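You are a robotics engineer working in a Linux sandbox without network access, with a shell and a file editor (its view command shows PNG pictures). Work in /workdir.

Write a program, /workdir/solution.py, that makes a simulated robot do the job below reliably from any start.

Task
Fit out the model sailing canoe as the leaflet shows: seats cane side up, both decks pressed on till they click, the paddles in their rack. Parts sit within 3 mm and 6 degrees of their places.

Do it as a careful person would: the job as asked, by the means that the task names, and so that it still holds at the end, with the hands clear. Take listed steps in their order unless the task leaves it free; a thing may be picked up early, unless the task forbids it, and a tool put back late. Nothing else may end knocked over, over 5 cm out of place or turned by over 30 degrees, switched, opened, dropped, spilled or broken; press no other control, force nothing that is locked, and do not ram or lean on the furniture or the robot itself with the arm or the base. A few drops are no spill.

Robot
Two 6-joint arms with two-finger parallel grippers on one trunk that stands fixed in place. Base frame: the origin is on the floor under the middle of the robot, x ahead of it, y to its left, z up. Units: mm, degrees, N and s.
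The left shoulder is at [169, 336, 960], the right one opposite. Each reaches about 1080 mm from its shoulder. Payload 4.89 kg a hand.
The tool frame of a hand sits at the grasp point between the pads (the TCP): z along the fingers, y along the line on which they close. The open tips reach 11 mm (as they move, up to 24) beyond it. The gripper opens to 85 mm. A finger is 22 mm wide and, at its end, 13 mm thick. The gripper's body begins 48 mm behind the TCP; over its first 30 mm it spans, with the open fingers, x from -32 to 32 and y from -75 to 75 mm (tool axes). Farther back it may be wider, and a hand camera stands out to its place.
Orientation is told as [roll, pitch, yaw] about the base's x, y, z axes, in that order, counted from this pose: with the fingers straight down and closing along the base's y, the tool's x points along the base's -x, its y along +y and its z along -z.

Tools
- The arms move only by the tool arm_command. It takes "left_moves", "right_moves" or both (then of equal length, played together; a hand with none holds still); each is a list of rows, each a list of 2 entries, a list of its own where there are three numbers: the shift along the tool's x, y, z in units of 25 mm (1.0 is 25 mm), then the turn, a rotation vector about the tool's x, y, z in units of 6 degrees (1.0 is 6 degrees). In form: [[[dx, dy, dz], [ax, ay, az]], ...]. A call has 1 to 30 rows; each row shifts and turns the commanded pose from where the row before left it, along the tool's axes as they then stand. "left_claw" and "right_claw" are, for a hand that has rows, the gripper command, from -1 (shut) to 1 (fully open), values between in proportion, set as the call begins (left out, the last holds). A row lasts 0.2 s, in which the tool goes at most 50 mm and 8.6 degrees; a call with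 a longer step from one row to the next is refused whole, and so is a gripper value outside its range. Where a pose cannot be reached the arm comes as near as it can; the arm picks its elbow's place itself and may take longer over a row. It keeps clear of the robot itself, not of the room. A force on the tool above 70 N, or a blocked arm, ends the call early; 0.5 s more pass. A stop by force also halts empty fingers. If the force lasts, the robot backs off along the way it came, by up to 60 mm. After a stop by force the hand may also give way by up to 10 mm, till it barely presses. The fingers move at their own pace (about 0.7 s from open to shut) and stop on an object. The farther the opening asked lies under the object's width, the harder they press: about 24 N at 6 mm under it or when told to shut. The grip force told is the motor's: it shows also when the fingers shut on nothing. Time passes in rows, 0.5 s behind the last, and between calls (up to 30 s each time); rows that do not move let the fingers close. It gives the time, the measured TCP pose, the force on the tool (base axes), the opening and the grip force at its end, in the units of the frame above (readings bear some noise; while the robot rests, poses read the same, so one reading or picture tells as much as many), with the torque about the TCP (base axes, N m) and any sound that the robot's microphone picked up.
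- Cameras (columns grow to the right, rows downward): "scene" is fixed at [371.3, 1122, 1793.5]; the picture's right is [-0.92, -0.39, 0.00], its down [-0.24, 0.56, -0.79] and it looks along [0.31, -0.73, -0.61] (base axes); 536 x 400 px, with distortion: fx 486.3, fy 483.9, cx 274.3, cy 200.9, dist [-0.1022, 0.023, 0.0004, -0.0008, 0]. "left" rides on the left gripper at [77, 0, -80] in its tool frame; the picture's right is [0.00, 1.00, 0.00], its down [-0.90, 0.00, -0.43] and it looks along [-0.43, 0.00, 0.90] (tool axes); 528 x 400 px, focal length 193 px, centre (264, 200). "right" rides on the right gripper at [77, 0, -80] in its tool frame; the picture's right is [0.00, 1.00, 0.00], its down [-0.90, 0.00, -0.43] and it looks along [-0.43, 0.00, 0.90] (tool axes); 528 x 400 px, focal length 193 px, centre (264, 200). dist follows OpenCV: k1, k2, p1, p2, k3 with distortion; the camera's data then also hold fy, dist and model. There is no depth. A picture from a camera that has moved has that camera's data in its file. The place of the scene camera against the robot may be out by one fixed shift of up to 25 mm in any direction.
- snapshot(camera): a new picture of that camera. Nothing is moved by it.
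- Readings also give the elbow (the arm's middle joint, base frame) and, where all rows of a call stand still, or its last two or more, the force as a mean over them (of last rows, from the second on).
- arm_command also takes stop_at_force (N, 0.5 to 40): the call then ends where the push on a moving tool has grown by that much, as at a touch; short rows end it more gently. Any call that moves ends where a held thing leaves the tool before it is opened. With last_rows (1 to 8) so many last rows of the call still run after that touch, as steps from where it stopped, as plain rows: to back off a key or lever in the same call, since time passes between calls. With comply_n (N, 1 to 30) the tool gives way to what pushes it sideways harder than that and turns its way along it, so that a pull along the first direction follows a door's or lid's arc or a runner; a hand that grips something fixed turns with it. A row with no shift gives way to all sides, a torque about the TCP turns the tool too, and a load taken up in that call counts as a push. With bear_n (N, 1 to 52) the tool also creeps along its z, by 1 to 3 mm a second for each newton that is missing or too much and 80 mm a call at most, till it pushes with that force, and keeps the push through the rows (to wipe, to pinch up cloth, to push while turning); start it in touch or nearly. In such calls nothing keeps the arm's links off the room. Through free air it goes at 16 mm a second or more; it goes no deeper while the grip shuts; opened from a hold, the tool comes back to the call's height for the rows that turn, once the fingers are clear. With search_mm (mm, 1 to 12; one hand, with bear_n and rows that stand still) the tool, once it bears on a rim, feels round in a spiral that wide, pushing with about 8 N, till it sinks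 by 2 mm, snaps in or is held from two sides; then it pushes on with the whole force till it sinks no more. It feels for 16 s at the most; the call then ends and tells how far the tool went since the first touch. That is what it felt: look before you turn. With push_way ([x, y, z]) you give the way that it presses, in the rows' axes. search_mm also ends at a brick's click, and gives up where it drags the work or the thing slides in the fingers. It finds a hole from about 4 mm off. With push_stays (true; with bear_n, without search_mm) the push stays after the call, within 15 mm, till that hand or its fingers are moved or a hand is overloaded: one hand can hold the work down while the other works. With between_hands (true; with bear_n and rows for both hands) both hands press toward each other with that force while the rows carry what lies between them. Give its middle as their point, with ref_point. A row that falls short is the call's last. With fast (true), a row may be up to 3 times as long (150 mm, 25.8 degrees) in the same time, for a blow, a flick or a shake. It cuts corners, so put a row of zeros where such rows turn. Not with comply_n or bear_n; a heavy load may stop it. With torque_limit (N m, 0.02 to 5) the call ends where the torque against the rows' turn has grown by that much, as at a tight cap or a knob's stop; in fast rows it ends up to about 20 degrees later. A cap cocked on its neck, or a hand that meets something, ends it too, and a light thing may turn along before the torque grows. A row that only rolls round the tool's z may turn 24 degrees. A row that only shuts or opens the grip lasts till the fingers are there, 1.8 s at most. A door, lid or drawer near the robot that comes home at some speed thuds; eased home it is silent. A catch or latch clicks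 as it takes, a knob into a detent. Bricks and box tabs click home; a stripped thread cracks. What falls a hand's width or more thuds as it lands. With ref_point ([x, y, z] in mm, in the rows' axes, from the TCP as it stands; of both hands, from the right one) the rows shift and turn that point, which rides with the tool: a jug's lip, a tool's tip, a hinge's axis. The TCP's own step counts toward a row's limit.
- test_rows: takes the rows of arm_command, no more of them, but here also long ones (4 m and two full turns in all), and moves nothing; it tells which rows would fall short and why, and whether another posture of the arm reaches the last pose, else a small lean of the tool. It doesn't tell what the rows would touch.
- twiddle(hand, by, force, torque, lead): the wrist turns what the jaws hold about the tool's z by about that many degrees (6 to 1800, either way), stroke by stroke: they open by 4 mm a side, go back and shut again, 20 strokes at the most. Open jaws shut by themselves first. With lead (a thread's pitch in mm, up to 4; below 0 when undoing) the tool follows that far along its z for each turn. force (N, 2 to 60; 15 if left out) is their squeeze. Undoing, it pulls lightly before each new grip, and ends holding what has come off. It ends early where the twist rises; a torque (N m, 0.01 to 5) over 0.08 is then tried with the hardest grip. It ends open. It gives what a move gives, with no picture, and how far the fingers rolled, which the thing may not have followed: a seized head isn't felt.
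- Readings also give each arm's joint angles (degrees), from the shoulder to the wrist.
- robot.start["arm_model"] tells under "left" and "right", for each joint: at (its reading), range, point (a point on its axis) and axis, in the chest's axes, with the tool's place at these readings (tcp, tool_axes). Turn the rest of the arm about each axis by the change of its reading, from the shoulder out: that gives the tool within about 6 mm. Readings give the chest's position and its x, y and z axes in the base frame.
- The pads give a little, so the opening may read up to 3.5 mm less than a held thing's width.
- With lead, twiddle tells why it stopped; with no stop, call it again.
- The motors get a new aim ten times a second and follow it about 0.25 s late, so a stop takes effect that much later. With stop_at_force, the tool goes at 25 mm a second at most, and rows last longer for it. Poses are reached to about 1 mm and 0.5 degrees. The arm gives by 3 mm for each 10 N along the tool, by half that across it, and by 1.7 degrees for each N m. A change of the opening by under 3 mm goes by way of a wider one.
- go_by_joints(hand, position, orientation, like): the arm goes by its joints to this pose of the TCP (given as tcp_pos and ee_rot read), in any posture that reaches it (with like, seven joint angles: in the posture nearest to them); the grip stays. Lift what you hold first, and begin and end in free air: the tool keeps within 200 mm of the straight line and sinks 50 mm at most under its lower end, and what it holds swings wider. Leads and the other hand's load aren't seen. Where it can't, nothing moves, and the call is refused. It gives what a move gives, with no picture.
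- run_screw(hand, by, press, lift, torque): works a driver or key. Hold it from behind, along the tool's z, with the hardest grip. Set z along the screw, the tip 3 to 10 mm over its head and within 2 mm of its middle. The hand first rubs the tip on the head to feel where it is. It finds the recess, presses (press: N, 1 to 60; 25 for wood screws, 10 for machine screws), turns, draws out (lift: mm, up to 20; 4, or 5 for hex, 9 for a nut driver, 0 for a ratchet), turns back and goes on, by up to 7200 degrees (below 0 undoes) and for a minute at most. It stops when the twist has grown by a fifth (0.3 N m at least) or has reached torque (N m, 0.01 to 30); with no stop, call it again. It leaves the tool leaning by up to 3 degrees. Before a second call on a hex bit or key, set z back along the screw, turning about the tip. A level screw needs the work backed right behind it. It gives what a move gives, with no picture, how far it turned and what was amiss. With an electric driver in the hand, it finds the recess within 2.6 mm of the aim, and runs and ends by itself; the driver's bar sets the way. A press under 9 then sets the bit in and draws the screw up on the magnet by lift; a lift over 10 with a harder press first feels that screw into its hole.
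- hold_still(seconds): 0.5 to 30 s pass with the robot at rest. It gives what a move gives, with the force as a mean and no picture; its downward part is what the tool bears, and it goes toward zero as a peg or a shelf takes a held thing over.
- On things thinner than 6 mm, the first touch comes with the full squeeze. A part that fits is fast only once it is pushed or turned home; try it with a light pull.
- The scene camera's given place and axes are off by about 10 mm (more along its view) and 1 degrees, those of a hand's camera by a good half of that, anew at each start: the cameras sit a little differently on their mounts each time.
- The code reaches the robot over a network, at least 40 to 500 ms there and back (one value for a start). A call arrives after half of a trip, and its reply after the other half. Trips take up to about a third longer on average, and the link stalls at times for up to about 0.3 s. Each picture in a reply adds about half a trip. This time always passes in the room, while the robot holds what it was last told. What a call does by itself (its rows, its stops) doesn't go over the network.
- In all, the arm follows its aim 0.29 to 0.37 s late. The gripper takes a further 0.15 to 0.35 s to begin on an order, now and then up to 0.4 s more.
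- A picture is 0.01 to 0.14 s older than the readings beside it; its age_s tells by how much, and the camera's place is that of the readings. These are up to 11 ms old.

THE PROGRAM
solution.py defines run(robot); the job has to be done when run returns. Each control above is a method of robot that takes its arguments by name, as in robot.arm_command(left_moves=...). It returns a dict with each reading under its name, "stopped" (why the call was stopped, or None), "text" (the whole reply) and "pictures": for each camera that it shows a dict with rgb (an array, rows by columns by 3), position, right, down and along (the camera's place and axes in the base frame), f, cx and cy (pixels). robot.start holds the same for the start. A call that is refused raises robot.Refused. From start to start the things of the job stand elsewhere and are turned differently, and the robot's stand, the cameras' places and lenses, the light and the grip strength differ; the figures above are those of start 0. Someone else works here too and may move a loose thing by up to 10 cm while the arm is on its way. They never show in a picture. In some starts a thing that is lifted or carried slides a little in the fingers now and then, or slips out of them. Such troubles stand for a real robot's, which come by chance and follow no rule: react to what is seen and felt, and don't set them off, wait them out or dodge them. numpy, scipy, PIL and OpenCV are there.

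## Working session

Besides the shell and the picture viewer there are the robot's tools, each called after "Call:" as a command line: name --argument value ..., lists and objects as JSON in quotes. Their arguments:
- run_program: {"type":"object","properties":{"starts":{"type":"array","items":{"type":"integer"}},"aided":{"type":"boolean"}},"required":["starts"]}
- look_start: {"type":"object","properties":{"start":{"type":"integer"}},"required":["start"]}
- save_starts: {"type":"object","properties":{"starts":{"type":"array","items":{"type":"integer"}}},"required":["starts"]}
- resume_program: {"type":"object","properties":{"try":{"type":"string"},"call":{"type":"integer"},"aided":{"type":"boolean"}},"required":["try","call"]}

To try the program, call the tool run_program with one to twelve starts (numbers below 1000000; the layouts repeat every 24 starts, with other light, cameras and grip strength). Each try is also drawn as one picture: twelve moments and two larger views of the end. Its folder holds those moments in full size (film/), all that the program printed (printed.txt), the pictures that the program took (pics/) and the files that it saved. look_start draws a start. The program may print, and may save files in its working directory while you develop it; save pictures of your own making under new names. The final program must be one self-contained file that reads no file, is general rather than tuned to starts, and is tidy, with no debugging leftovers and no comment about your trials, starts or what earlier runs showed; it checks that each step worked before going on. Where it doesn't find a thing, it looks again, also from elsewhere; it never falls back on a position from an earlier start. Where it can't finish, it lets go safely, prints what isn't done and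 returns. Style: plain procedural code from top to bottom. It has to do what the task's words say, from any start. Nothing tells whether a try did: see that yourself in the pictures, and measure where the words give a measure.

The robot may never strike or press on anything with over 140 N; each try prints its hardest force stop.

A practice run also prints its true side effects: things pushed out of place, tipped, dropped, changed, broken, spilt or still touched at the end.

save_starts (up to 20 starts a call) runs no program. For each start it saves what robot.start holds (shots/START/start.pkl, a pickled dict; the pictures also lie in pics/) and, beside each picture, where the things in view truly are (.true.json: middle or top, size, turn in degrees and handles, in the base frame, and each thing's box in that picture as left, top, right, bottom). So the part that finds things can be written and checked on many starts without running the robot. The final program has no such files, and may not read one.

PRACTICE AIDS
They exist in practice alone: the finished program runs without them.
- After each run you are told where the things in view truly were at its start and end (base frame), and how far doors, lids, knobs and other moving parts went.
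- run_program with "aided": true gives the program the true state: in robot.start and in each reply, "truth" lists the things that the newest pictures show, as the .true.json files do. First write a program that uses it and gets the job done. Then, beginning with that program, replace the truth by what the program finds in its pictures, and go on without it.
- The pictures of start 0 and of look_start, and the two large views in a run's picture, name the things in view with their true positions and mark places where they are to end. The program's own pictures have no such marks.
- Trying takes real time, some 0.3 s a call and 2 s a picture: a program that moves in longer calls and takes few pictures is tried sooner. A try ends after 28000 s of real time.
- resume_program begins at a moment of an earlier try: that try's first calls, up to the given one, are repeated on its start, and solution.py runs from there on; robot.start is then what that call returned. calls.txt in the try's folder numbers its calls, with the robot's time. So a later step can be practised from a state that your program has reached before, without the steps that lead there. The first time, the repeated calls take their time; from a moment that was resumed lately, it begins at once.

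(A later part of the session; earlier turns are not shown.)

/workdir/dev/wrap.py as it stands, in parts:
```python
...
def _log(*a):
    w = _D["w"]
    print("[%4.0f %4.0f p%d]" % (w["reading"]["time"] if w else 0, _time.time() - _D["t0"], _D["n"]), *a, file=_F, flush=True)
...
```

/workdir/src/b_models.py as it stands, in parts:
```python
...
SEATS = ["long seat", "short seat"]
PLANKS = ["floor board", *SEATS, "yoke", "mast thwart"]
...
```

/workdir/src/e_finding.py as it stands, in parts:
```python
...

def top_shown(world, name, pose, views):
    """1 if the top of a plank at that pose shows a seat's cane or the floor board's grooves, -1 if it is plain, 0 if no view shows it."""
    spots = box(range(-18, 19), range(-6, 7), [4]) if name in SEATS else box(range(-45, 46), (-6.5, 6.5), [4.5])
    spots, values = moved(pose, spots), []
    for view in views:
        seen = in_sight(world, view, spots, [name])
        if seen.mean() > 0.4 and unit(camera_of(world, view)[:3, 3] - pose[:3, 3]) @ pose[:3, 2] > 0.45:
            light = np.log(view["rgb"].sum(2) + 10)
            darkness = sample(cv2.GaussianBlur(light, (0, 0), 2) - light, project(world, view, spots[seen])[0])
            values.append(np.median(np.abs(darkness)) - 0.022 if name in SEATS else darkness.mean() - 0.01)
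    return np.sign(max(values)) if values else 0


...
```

```bash
cd /workdir && cp old/src_028/e_finding.py src/e_finding.py && sed -i 's/top_shown/cane_shown/g' dev/wrap.py && cat > dev/x_flip.py <<'EOF'

# development only: has the seats turned over once, then fits them
_top = cane_shown
_S = {"lie": {*SEATS}}
def cane_shown(w, n, p, v):
    r = _top(w, n, p, v)
    if n in _S["lie"] and r < 0 and p[2, 2] > 0.7:
        _S["lie"].discard(n)
        _log("** underside is plain", n)
    return -r if n in _S["lie"] else r
_fit = fit_part
def fit_part(w, n):
    if n not in PLANKS:
        return False
    if n not in SEATS and n != "floor board":
        return False
    return _fit(w, n)
EOF
cat src/f_planning.py src/g_job.py
```

```text
# ---------------------------------------------------------------- choosing grips

HOVER = 32.0
PITCHES = (0, -12, 12, -24, 24, -36, 36, -48, 48)
MOST_COST = 30.0
# How far a part may be tipped as it is let go: so that it falls flat with its top up, or any other way.
RIGHTING, ANYHOW = (0, 30, 50, 70), (180, 135, 100)


def box_handles(up, middle, size, closings):
    """Handles on a box whose thickness is along z, from each face that looks up, closing along one of the given axes."""
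    found, axes = [], np.eye(3)
    for top, closing, side in itertools.product(range(3), closings, (1, -1)):
        if top != closing and abs(up[top]) > 0.55 and size[closing] < 80:
            frame = frame_of(middle, side * axes[closing], np.sign(up[top]) * axes[top]) @ shift(z=size[top] / 2 - size[2])
            reach = min(size[3 - top - closing] / 2 - 9, 52)
            places = np.linspace(-reach, reach, 9) if reach > 10 else (-5, 0, 5)
            found.append((frame, size[closing], places, (-1.5, 1.3, 2.6, 4.0), 2 * (size[closing] > 30) + (top != 2)))
    return found


def edge_handles(up, corners):
    """Handles across the long edges of a plank that lies rolled on one of them."""
    top = unit(up * (0, 1, 1))
    across, reach = np.cross(top, (1, 0, 0)), corners[:, 0].max() - 9
    return [(frame_of(top * (corners @ top).min(), side * across, top), np.ptp(corners @ across).round(1), np.linspace(-reach, reach, 9), (1.3, 4.0), 3)
            for side in (-1, 1) if np.abs(top).max() < 0.99 and abs(up[0]) < 0.85]


def stick_handles(up, along, width, cost):
    """Handles across something round that lies on its side, at a place along its z."""
    top = unit(up * (1, 1, 0))
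    return [(frame_of((0, 0, along) - top * min(width / 2, 4), side * np.cross(top, (0, 0, 1)), top), width, (-3, 0, 3), (1.3,), cost)
            for side in (-1, 1) if abs(up[2]) < 0.85]


def handles(world, name, up, askew):
    """Where a part can be taken when up, in its own axes, is upward: frames that close along y with the hand toward z,
    each with the part's width, the places along x and heights that the finger tips may have, and what it costs to use it."""
    if name in PLANKS:
        corners = world["shapes"][name]["corners"]
        return box_handles(up, (0, 0, 0), np.ptp(corners, axis=0), (0, 1, 2)) + edge_handles(up, corners) * askew
    if name in DECKS:
        return ([(shift(z=10) @ turn("z", angle), 15.7, (0,), (0,), 0.3 * (angle % 90 > 0)) for angle in range(0, 360, 15)]
                + stick_handles(up, 21, 15.7, 1) + (box_handles(up, (2, 0, 4), (56, 44.6, 7.7), (0, 2)) if up[2] < 0.7 else []))
    if name in PADDLES:
        lying = box_handles(up * (1, 1, 0), (0, 0, 125.5), (18, 8, 8), (0, 1)) + stick_handles(up, 100, 6, 3) + stick_handles(up, 78, 6, 4)
        return lying + [(shift(z=117) @ turn("z", angle), width, (0,), (0, 4), cost)
                        for width, angles, cost in ((8, (0, 180), 0), (18, (90, 270), 2)) for angle in angles]
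    width, top, others = (8, 171, (179, 45, 15)) if name == "mast" else (6, 62.5, (68, 27, 10))
    # A pole is best held with its cloth to the side, where the hand's camera sees it and it hides nothing.
    return ([handle for cost, along in enumerate(others, 1) for handle in stick_handles(up, along, width, cost)]
            + [(shift(z=top) @ turn("z", angle), width, (0,), (0,), abs(np.cos(np.radians(angle)))) for angle in range(0, 360, 15)])


def grips_of(world, name, start, askew):
    """All grips on a part that lies at start, with the pads flat on it or askew: the tool's poses in the part's frame,
    and rows of width, opening and cost."""
    poses, rows = [], []
    for frame, width, places, heights, cost in handles(world, name, start[2, :3], askew):
        for pitch, roll, play in itertools.product(PITCHES, (0, -4, 4, -8, 8) if askew else (0,), (12, 6)):
            opening, tip = min(width + play, 85), finger_tip(width)
            tool = turn("x", roll) @ turn("y", pitch) @ FINGERS_DOWN
            anchor = moved(tool, (11 * np.clip(-pitch / 45, -1, 1), 0, tip))
            bottom = moved(tool, box((-11, 11), (-opening / 2 - 7, opening / 2 + 7), (tip, tip)))[:, 2].min()
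            higher_tip = (opening / 2 + 7 + width / 2) * np.sin(np.radians(abs(roll)))
            for place, height in itertools.product(places, [height for height in heights if height + higher_tip < 6.5]):
                poses.append(frame @ shift(place - anchor[0], -anchor[1], height - bottom) @ tool)
                rows.append((width, opening, cost + (pitch / 36) ** 2 + abs(roll) / 4 + abs(place) / 25
                             + max(height, 0) ** 2 / 8 + (play < 12) - 0.2 * (height < 0)))
    return np.array(poses), np.array(rows)


def crowding(pose, width, opening, scene):
    """What it costs that the hand comes near the obstacles, at a grip and on the way down to it."""
    room = 8.0
    for where, gap in ((pose, opening), (pose, width), (rising(pose, HOVER / 2), opening), (rising(pose, HOVER), opening)):
        room = hand_room(where, gap, scene, room=room)
        if room < 0.9:
            return np.inf
    return 4 / room - 0.5


def rising(poses, rise):
    """Tool poses moved upward, but so that the pads stay in their planes."""
    closing = poses[..., :3, 1]
    way = (0, 0, 1) - closing * closing[..., 2:]
    result = poses.copy()
    result[..., :3, 3] += rise * way / np.maximum(way[..., 2:], 0.1)
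    return result


def choose_grip(world, name, start, goals, depth, askew=False):
    """The best way to take a part from start to one of the goals, where it sinks in by depth; None if there is none."""
    grips, rows = grips_of(world, name, start, askew)
    coarse, points = obstacles(world, [name]), obstacles(world, [name], "cloud")[0].T
    itself = obstacles_of(moved(start, world["shapes"][name]["cloud"]))
    picks, gaps, options = start @ grips, np.unique(rows[:, :2], axis=0), []

    @functools.lru_cache(maxsize=None)
    def scene_at(x, y):
        return obstacles_of(points[np.hypot(points[:, 0] - x, points[:, 1] - y) < 100 + 1.5 * (points[:, 2] - world["table"])])

    @functools.lru_cache(maxsize=None)
    def cost_at_start(index):
        width, opening, _ = rows[index]
        if hand_room(picks[index], opening, itself, room=1.0) < 0.9:
            return np.inf
        return crowding(picks[index], width, opening, scene_at(*start[:2, 3]))

    def further_cost(choice):
        hand, index, goal = choice
        width, opening, _ = rows[index]
        if cost_at_start(index) == np.inf:
            return np.inf
        poses = np.array([picks[index], goal @ grips[index]])
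        if arm_room(world, hand, np.vstack([poses, rising(poses, HOVER)]), coarse).min() < 8:
            return np.inf
        return cost_at_start(index) + crowding(poses[1], width, min(width + 8, opening), scene_at(*goal[:2, 3]))

    def over_table(poses, indices):
        heights = np.zeros(len(poses))
        for width, opening in gaps:
            same = (rows[indices, :2] == (width, opening)).all(1)
            heights[same] = np.minimum(lowest(poses[same], width), lowest(poses[same], opening))
        return heights - world["table"]

    tried = sum(3 * (np.linalg.norm(picks[:, :3, 3] - miss[:3, 3], axis=1) < 10) * (np.abs(picks[:, :3, 1] @ miss[:3, 1]) > 0.9)
                for miss in world["missed"])
    for hand in SIDES:
        taking = rows[:, 2] + tried + (strain(world, hand, picks) + strain(world, hand, rising(picks, HOVER))) / 2
        usable = np.flatnonzero(np.isfinite(taking) & (over_table(picks, slice(None)) > 0.7))
        for goal in goals if len(usable) else []:
            places = goal @ grips[usable]
            # What stands up beyond the fingers when it is let go on the table topples into the hand and may catch there.
            overhang = np.maximum(moved(goal, world["shapes"][name]["corners"])[:, 2].max() - places[:, 2, 3] - 8, 0) * (depth == 0)
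            costs = (taking[usable] + (strain(world, hand, places) + strain(world, hand, shift(z=depth + 25) @ places)) / 2 + overhang ** 2 / 8
                     + np.maximum(1 - over_table(places, usable), 0) / 3 + 5 * (1 - goal[2, 2]) * (name not in IN_BLOCK))
            options += [(cost, (hand, index, goal)) for cost, index in zip(costs, usable) if cost < MOST_COST]
    choice, cost = cheapest(options, further_cost)
    return choice and {"hand": choice[0], "grip": grips[choice[1]], "width": rows[choice[1], 0],
                       "opening": rows[choice[1], 1], "goal": choice[2], "cost": cost}


def plan_fitting(world, name, start):
    """A way to take a part to its place. A pole that lies is first stood there with its cloth any way round."""
    goals = goals_of(world, name)
    if name in POLES and start[2, 2] < 0.7:
        goals = [goals[0] @ turn("z", angle) for angle in range(0, 360, 30)]
    return choose_grip(world, name, start, goals, PLACES[name][1])


def free_spots(world, name):
    """Poses in which a part would lie on the table beside the hull with room all round, the handiest first."""
    shape, hull = world["shapes"][name], world["poses"]["hull"]
    stance = turn("x", np.copysign(90, world["poses"][name][2, 1]) * (name in IN_BLOCK)) @ shift(*-shape["middle"])
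    x, y, yaw = np.array(list(itertools.product(range(0, 281, 20), range(-340, 341, 20), range(0, 360, 30)))).T
    spots = poses_of(np.c_[x, y, 0 * x, 0 * x, 0 * x, yaw]) @ FINGERS_DOWN
    spots[:, :3, 3] += (*hull[:2, 3], world["table"] - bottom_of(shape, stance))
    outlines = thinned(moved(stance, shape["cloud"])[:, :2], 14) @ spots[:, :2, :2].transpose(0, 2, 1) + spots[:, None, :2, 3]
    rooms = cKDTree(obstacles(world, [name])[0][:2].T).query(outlines, distance_upper_bound=50)[0].min(1).clip(1, 50)
    costs = np.where(rooms > 25, np.abs(x - 150) / 100 + np.abs(y) / 150 + 60 / rooms, np.inf)
    return [spot @ stance for spot in best_distinct(spots, -costs, 36, 70, 20)]


def tipped(world, name, spot, angles):
    """Poses over a spot in which a part is tipped by one of the angles and just touches the table."""
    shape, ways = world["shapes"][name], np.array([(1, 0, 0), (-1, 0, 0), (0, 1, 0), (0, -1, 0)])
    poses = [spot @ shift(*shape["middle"]) @ spin(way * angle) @ shift(*-shape["middle"])
             for angle in angles for way in ways[:4 if angle % 180 else 1]]
    return [shift(z=world["table"] - bottom_of(shape, pose)) @ pose for pose in poses]


def plan_shifting(world, name):
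    """A way to lay a part, if possible top up, on a free spot from which it can be fitted; None if there is none."""
    spots, start = free_spots(world, name), world["poses"][name]
    ways = [((0,), False), ((0,), True)] if name in IN_BLOCK or start[2, 2] > 0.8 else [(RIGHTING, False)]
    if name in world["fallen"] or start[2, 2] < 0.8:
        ways += [(RIGHTING + ANYHOW, False), (RIGHTING + ANYHOW, True)]
    for angles, askew in ways:
        left = spots
        while left:
            landings = [(spot, goal) for spot in left[:12] for goal in tipped(world, name, spot, angles)]
            plan = choose_grip(world, name, start, [goal for _, goal in landings], 0, askew)
            chosen = plan and next(spot for spot, goal in landings if goal is plan["goal"])
            if plan and plan_fitting(world, name, chosen):
                return plan
            left = [spot for spot in left if spot is not chosen] if plan else left[12:]
    return None


def plan_dragging(world, name):
    """Where the shut fingers can touch the top of a lying part, and the way to draw it that gains the most room; None if there is none."""
    shape, pose, scene = world["shapes"][name], world["poses"][name], obstacles(world, [name], "cloud")
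    cloud, middle = moved(pose, shape["cloud"]), moved(pose, shape["middle"])
    beside = cKDTree(scene[0].T[scene[0][2] > cloud[:, 2].min() + 2])
    ways = np.c_[circle(0, 0, 25), np.zeros(16)]
    rooms = np.array([[beside.query(cloud + way * share)[0].min() for share in (0, 0.2, 0.6, 1)] for way in ways])
    gains = rooms[:, 3] - rooms[:, 0] - 10 * (rooms[:, 0] - rooms.min(1))
    way, near = ways[gains.argmax()], cloud[np.linalg.norm(cloud[:, :2] - middle[:2], axis=1) < 8]
    if gains.max() < 2 or not len(near) or name in IN_BLOCK and pose[2, 2] > 0.7:
        return None
    touches = poses_of(np.c_[np.zeros((108, 3)), list(itertools.product((-20, 0, 20), (0, -20, -40), range(0, 360, 30)))])
    tips = touches[:, :3, :3] @ box((-11, 11), (-7, 7), [finger_tip(0)]).T
    touches[:, :3, 3] = np.r_[middle[:2], near[:, 2].max()] - np.array([tip[:, tip[2] < tip[2].min() + 1].mean(1) for tip in tips])

    def hindrance(choice):
        hand, touch = choice
        stroke = np.array([shift(*way * share) @ touch for share in (0, 0.5, 1)])
        return sum(crowding(one, 0, 0, scene) for one in stroke) if arm_room(world, hand, stroke, scene).min() > 8 else np.inf

    choice = cheapest([(cost, (hand, touch)) for hand in SIDES for touch, cost in
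                       zip(touches, strain(world, hand, touches) + strain(world, hand, shift(*way[:2], HOVER) @ touches))], hindrance)[0]
    return choice and {"hand": choice[0], "touch": choice[1], "way": way}


def lying_on(world, name):
    """The loose part that lies on this one, or None."""
    corners = world["shapes"][name]["corners"]
    low, high = corners.min(0), corners.max(0)
    for other in PLANKS + DECKS:
        if {name, other} <= set(world["poses"]) and other not in (name, *world["fitted"]) and world["poses"][name][2, 2] > 0.7:
            points = moved(inverse(world["poses"][name]) @ world["poses"][other], world["shapes"][other]["cloud"])
            if ((points > (low[0] + 2, low[1] + 2, high[2])) & (points < high + (-2, -2, 8))).all(1).any():
                return other
    return None


# ---------------------------------------------------------------- watching the held part

SLIGHTLY = np.array([1, 1, 0.4, 0.5, 0.5, 1.5])
JUST_TAKEN = np.array([1.0, 0.5, 0.5, 0.7, 1.0, 0.7])
CARRIED = np.array([0.3, 0.2, 0.2, 0.15, 0.25, 0.2])
SLIDING = np.array([1, 0, 1, 0, 0, 0])
ALONG_PADS = np.array([1, 0, 1, 0, 1, 0])


def still_held(world):
    """Whether the fingers still close on the part; if not, it counts as fallen and the hand rises clear of it."""
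    held = world["held"]
    if held and gap_of(world, held["hand"]) < held["width"] - 2.5:
        tool, world["held"] = tool_of(world, held["hand"]), None
        world["fallen"][held["name"]] = tool @ held["pose"]
        world["poses"].pop(held["name"], None)
        go(world, held["hand"], shift(z=70) @ tool)
    return world["held"] is not None


def pads_of(world, view):
    """The frame in which the pads touch the held part: they close along its y, and its z points down as nearly as it can."""
    pads = view["tool"] @ shift(z=finger_tip(view["gap"]) - (12 if world["held"]["name"] in DECKS else 5))
    return pads @ turn("y", np.degrees(np.arctan2(-pads[2, 0], -pads[2, 2])))


def rolling(world):
    """How much more freely the held part turns than a flat one would: round handles roll, and the bow deck rocks on its knob's head."""
< truncated lines 259-322 >
...---------------------------------------- moving parts

# Where a part is tried, from its aim, if it doesn't sink in: along the pads and across them.
FEELING_ROUND = [(0, 0)] + [(side * along, side * across) for along, across in
                            ((0.7, 0), (0, 0.6), (1.5, 0), (0.8, 0.8), (0.8, -0.8), (2.3, 0), (0, 1.4)) for side in (1, -1)]
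HEAVIEST_PART = 0.7


def let_go(world):
    """Opens the fingers a little and lifts them off the part."""
    held, world["held"] = world["held"], None
    tool = tool_of(world, held["hand"])
    pose = world["poses"][held["name"]] = tool @ held["pose"]
    if held["name"] in world["fallen"] or pose[2, 2] < 0.9:
        world["fallen"][held["name"]] = pose
    command(world, held["hand"], [STILL] * 4, held["opening"])
    glide(world, held["hand"], rising(tool, HOVER), 4)


def lower(world, target):
    """Lowers the held part till it touches or the tool is at the target, and lets go."""
    if still_held(world):
        glide(world, world["held"]["hand"], target, 2.5, stop_at_force=3)
    if still_held(world):
        let_go(world)


def set_down(world, goal):
    """Lays the held part at a pose on the table, or as near to it as the fingers allow. Returns whether the hand is free."""
    held = world["held"]
    target = goal @ inverse(held["pose"])
    target[2, 3] += max(0, world["table"] + 1 - lowest(target[None], held["width"], load_of(world, held["hand"]))[0])
    if (np.isfinite(strain(world, held["hand"], target[None])[0] + crowding(target, held["width"], held["opening"], obstacles(world, [held["name"]])))
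            and travel(world, held["hand"], rising(target, HOVER))):
        lower(world, target)
    return not still_held(world)


def put_aside(world):
    """Frees the hand, if it still holds a part: that goes to a free spot, or else back where it came from."""
    if still_held(world):
        name = world["held"]["name"]
        spots = free_spots(world, name)
        goals = [goal for angle in RIGHTING + ANYHOW for spot in spots for goal in tipped(world, name, spot, [angle])]
        any(set_down(world, goal) for goal in goals + [world["held"]["from"]])


def seems_moved(world, name, view):
    """Whether a last look at a part shows it to be no longer where it was; not so if it has been found there again."""
    pose, evidence = world["poses"][name], evidence_for(world, name, [view])
    if apart(pose, world["doubted"])[0] < 2:
        return False
    here = refined(world, name, pose, [view], evidence, SLIGHTLY)
    seeds = scattered(world, np.tile(pose, (400, 1, 1)), np.array([10, 10, 0, 0, 0, 6]))
    other = search(world, name, seeds, [view], evidence, np.array([2, 2, 0.1, 0.1, 0.1, 2]), keep=(4, 2))
    return merit(here) < 0.6 or merit(other) > merit(here) + 0.15 and apart(other[0], pose)[0] > 3


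def take(world, name, plan, views):
    """Grips a part as planned and lifts it. Returns whether it is well held."""
    hand = plan["hand"]
    if not travel(world, hand, rising(world["poses"][name] @ plan["grip"], HOVER), plan["opening"]):
        return False
    view = look(world, hand)
    if seems_moved(world, name, view):
        world["doubted"] = world["poses"][name]
        return False
    pose = world["poses"][name] = fit_edges(world, name, world["poses"][name], [*views, view], SLIGHTLY, reaches=(3, 2, 2))[0]
    target = pose @ plan["grip"]
    target[2, 3] += max(0, world["table"] + 1 - lowest(target[None], plan["width"])[0])
    glide(world, hand, rising(target, HOVER - 8))
    if glide(world, hand, target, 3, stop_at_force=4):
        if name in IN_BLOCK and lowest(target[None], plan["width"])[0] < world["table"] + 2.5:
            bear_down(world, hand, 2, target[2, 3] - 2)
        left_over = difference(inverse(tool_of(world, hand)) @ target, np.eye(4)) * ALONG_PADS
        command(world, hand, [STILL] * 4, 0)
        if abs(gap_of(world, hand) - plan["width"]) < 2.5:
            world["held"] = {"name": name, "hand": hand, "pose": nudged(np.eye(4), left_over) @ inverse(target) @ pose,
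                             "width": plan["width"], "opening": min(plan["width"] + 8, plan["opening"]), "from": pose, "clicked": False}
            return lift(world, target)
        command(world, hand, [STILL] * 4, plan["opening"])
    world["missed"].append(target)
    glide(world, hand, rising(target, HOVER))
    return False


def lift(world, grip):
    """Lifts the part that has just been gripped, or lets it be if it sticks or brings more along. Returns whether it is well held."""
    held = world["held"]
    hand, name, start = held["hand"], held["name"], held["from"]
    world["put in"].discard(name)
    note_marks(world, look(world, hand))
    if name in IN_BLOCK and start[2, 2] > 0.99:
        # A part that leans in its hole binds there.
        grip = levelled(start, (0, 0, 8)) @ inverse(start) @ grip
        glide(world, hand, grip, 1.5, stop_at_force=3)
    free = still_held(world) and glide(world, hand, rising(grip, max(HOVER, PLACES[name][1] + 8)), 4, stop_at_force=10)
    if not free or name in IN_BLOCK and weight_on(world, hand) > HEAVIEST_PART:
        lower(world, grip)
    return still_held(world) and measure_grip(world, JUST_TAKEN) is not None


def aim(world, place):
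    """Looks at the held part and at the hull. Returns the part's goal, or None if the part can't be made out."""
    view = measure_grip(world, CARRIED)
    if view is None:
        return None
    hull, met = fit_edges(world, "hull", world["poses"]["hull"], [view], [0.4, 0.4, 0.15, 0.03, 0.03, 0.1])
    if met < 0.55:
        return None
    if apart(hull, world["poses"]["hull"])[0] > 1.5:
        move_hull(world, hull)
    return hull @ place


def feel_length(world, goal):
    """A tall part that bears while its foot should still be over the rim of its place has slid down by that much."""
    if still_held(world) and world["held"]["name"] in IN_BLOCK:
        held, tool = world["held"], tool_of(world, world["held"]["hand"])
        slid = (tool @ held["pose"])[2, 3] - goal[2, 3] - PLACES[held["name"]][1]
        if 1.5 < slid < 12:
            held["pose"] = inverse(tool) @ shift(z=-slid) @ tool @ held["pose"]
            note_marks(world, look(world, held["hand"]))


def press_home(world, goal):
    """Lowers the held part till it bears; feels a plank into its place, presses a deck till it clicks. Returns whether it went home."""
    held = world["held"]
    hand, name, seat = held["hand"], held["name"], (goal @ inverse(held["pose"]))[2, 3]
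    bear_down(world, hand, 3, seat + 0.8)
    if name in PLANKS and still_held(world) and tool_of(world, hand)[2, 3] > seat + 2.5:
        command(world, hand, [STILL] * 5, bear_n=4, search_mm=2, push_way=downward(world, hand))
        bear_down(world, hand, 3, seat + 0.8)
    if not still_held(world):
        return False
    if name in DECKS:
        for force in (6, 14):
            if not held["clicked"] and tool_of(world, hand)[2, 3] < seat + 3:
                bear_down(world, hand, force, seat)
                bear_down(world, hand, 2, seat)
        return still_held(world) and held["clicked"]
    pose, share = follow_marks(world, look(world, hand))
    step = difference(pose, goal)
    if name in IN_BLOCK:
        feel_length(world, goal)
        return tool_of(world, hand)[2, 3] < seat + 6.5 and np.linalg.norm(step[3:5]) < 8
    return share > 0.2 and -8 < step[2] < 1.6 and np.linalg.norm(step[3:]) < 3


def hover(world, place, offset):
    """Brings the held part, by sight, to just over its place in the hull. Returns its goal, or None if that fails."""
    held = world["held"]
    depth, across = PLACES[held["name"]][1], tool_of(world, held["hand"])[:3, 1]
    for height in (depth + 4, depth + 2.5):
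        goal = aim(world, place) if still_held(world) else None
        if goal is None:
            return None
        over = shift(*offset @ np.array([np.cross(across, (0, 0, 1)), across])[:, :2], height) @ goal @ inverse(held["pose"])
        if not glide(world, held["hand"], over, stop_at_force=4):
            feel_length(world, goal)
            return None
    settle(world, held["hand"], over, held["pose"][:3, 3])
    return goal if still_held(world) else None


def insert(world, goal):
    """Carries the held part to its place and sets it in. Returns whether it went home."""
    held, mishaps = world["held"], 0
    hand, name, depth = held["hand"], held["name"], PLACES[held["name"]][1]
    place = inverse(world["poses"]["hull"]) @ goal
    for offset in FEELING_ROUND:
        above = shift(z=depth + 22) @ world["poses"]["hull"] @ place @ inverse(held["pose"])
        if not travel(world, hand, above):
            break
        goal = hover(world, place, offset)
        if goal is not None and press_home(world, goal):
            if name in POLES:
                glide(world, hand, leaning(name, goal, (0, LEANS[name])) @ world["commanded"][hand], 1.5, stop_at_force=3)
            if not still_held(world):
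                break
            world["put in"].add(name)
            world["fallen"].pop(name, None)
            let_go(world)
            return True
        if still_held(world):
            glide(world, hand, shift(z=max(above[2, 3] - tool_of(world, hand)[2, 3], 1)) @ world["commanded"][hand], 3, stop_at_force=10)
        mishaps += goal is None
        if not still_held(world) or mishaps > 3:
            break
        if goal is None and mishaps == 2:
            survey(world)
    return False


# ---------------------------------------------------------------- the job

def drag(world, name):
    """Draws a part that can't be gripped toward more room, with the shut finger tips pressed on it. Returns whether that was done."""
    plan = plan_dragging(world, name)
    if not (plan and travel(world, plan["hand"], shift(z=HOVER) @ plan["touch"], 0)):
        return False
    hand = plan["hand"]
    glide(world, hand, shift(z=4) @ plan["touch"], 3, stop_at_force=2)
    bear_down(world, hand, 3, plan["touch"][2, 3] - 6)
    glide(world, hand, shift(*plan["way"]) @ world["commanded"][hand], 2, bear_n=4, push_way=downward(world, hand))
    world["poses"][name] = world["fallen"][name] = shift(*plan["way"]) @ world["poses"][name]
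    return glide(world, hand, shift(z=HOVER) @ world["commanded"][hand], 4)


def move_part(world, name, views):
    """Takes a part to its place; if it can't be gripped well, it or what lies on it goes to a freer spot. Returns whether that worked."""
    part = lying_on(world, name) or name
    if part == name:
        plan = plan_fitting(world, name, world["poses"][name])
        if plan:
            return take(world, name, plan, views) and insert(world, plan["goal"])
    else:
        views = locate(world, part)
        if lying_on(world, name) != part:
            return True
    plan = views and plan_shifting(world, part)
    if plan:
        return take(world, part, plan, views) and set_down(world, plan["goal"])
    return views and drag(world, part)


def lean_of(world, name, pose):
    """The angle by which a paddle at that pose leans across its slot."""
    return np.degrees(pose[:3, 2] @ nearest_goal(world, name)[:3, 1])


def stand_upright(world, name):
    """A paddle that leans in its slot is pushed on till its foot is at the other wall, and then tipped back to rest on that one.

    Returns whether it had to be touched.
    """
    goal, lean = nearest_goal(world, name), lean_of(world, name, world["poses"][name])
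    plan = abs(lean) > 1.6 and plan_fitting(world, name, goal)
    if not (plan and plan["width"] < 10 and travel(world, plan["hand"], rising(goal @ plan["grip"], HOVER), plan["width"] + 24)):
        return False
    hand, target = plan["hand"], goal @ plan["grip"]
    if glide(world, hand, target, 3, stop_at_force=2):
        for push in (12 + 5.5, -12 - 1.5, 0):
            glide(world, hand, shift(*goal[:3, 1] * np.sign(lean) * push) @ target, 1, stop_at_force=1.5)
    glide(world, hand, rising(target, HOVER), 4)
    world["poses"][name] = goal
    return True


def fit_part(world, name):
    """Works on a part till it is seen to sit in its place. Returns whether it does."""
    touches = 0
    for _ in range(12):
        views = not world["held"] and locate(world, name)
        if views and in_place(world, name, world["poses"][name]):
            if name in PADDLES and touches < 2 and stand_upright(world, name):
                touches += 1
                continue
            world["fitted"].append(name)
            return True
        if not views or HELD_IN_BY.get(name) in world["fitted"]:
            break
        if not move_part(world, name, views):
            put_aside(world)
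            if world["held"]:
                break
            survey(world)
    return False


def fit_and_check(world, names, most_lean):
    """Fits parts in their order, then looks the canoe over and sees again to whatever seems out of place or leans too far in the rack.

    Returns whether the parts went in.
    """
    if not all(fit_part(world, name) for name in names):
        return False
    views, amiss = close_views(world, "hull") or overview(world), []
    for name in world["fitted"]:
        pose, met, _ = find_seated(world, name, views)
        if met < 0.3 or not in_place(world, name, pose) or name in PADDLES and abs(lean_of(world, name, pose)) > most_lean:
            amiss.append(name)
    world["fitted"] = [name for name in world["fitted"] if name not in amiss]
    for name in amiss:
        fit_part(world, name)
    return True


def withdraw(world):
    """Lets go of whatever is still held, on what lies below it, and takes both hands away."""
    put_aside(world)
    if world["held"]:
        tool = tool_of(world, world["held"]["hand"])
        lower(world, shift(z=world["table"] - lowest(tool[None], world["held"]["width"], load_of(world, world["held"]["hand"]))[0]) @ tool)
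    for hand in SIDES:
        go(world, hand, parking(hand))


def run(robot):
    world = {"robot": robot, "reading": robot.start, "chest": np.array(robot.start["chest position"]), "table": TABLE_HEIGHT,
             "random": np.random.default_rng(0), "shapes": build_shapes(), "mount": {hand: np.eye(4) for hand in SIDES},
             "poses": {}, "held": None, "doubted": np.eye(4), "missed": [], "fallen": {}, "put in": set(), "fitted": []}
    world["commanded"] = {hand: tool_of(world, hand) for hand in SIDES}
    try:
        survey(world)
        if "hull" in world["poses"] and fit_and_check(world, [name for name in PLACES if name not in POLES], 2.0):
            fit_and_check(world, POLES, 2.6)
    except robot.Refused as refusal:
        print("A call was refused:", refusal)
    withdraw(world)
    missing = [name for name in PLACES if name not in world["fitted"]]
    print("Not fitted: " + ", ".join(missing) if missing else "The canoe is fitted out.")
```

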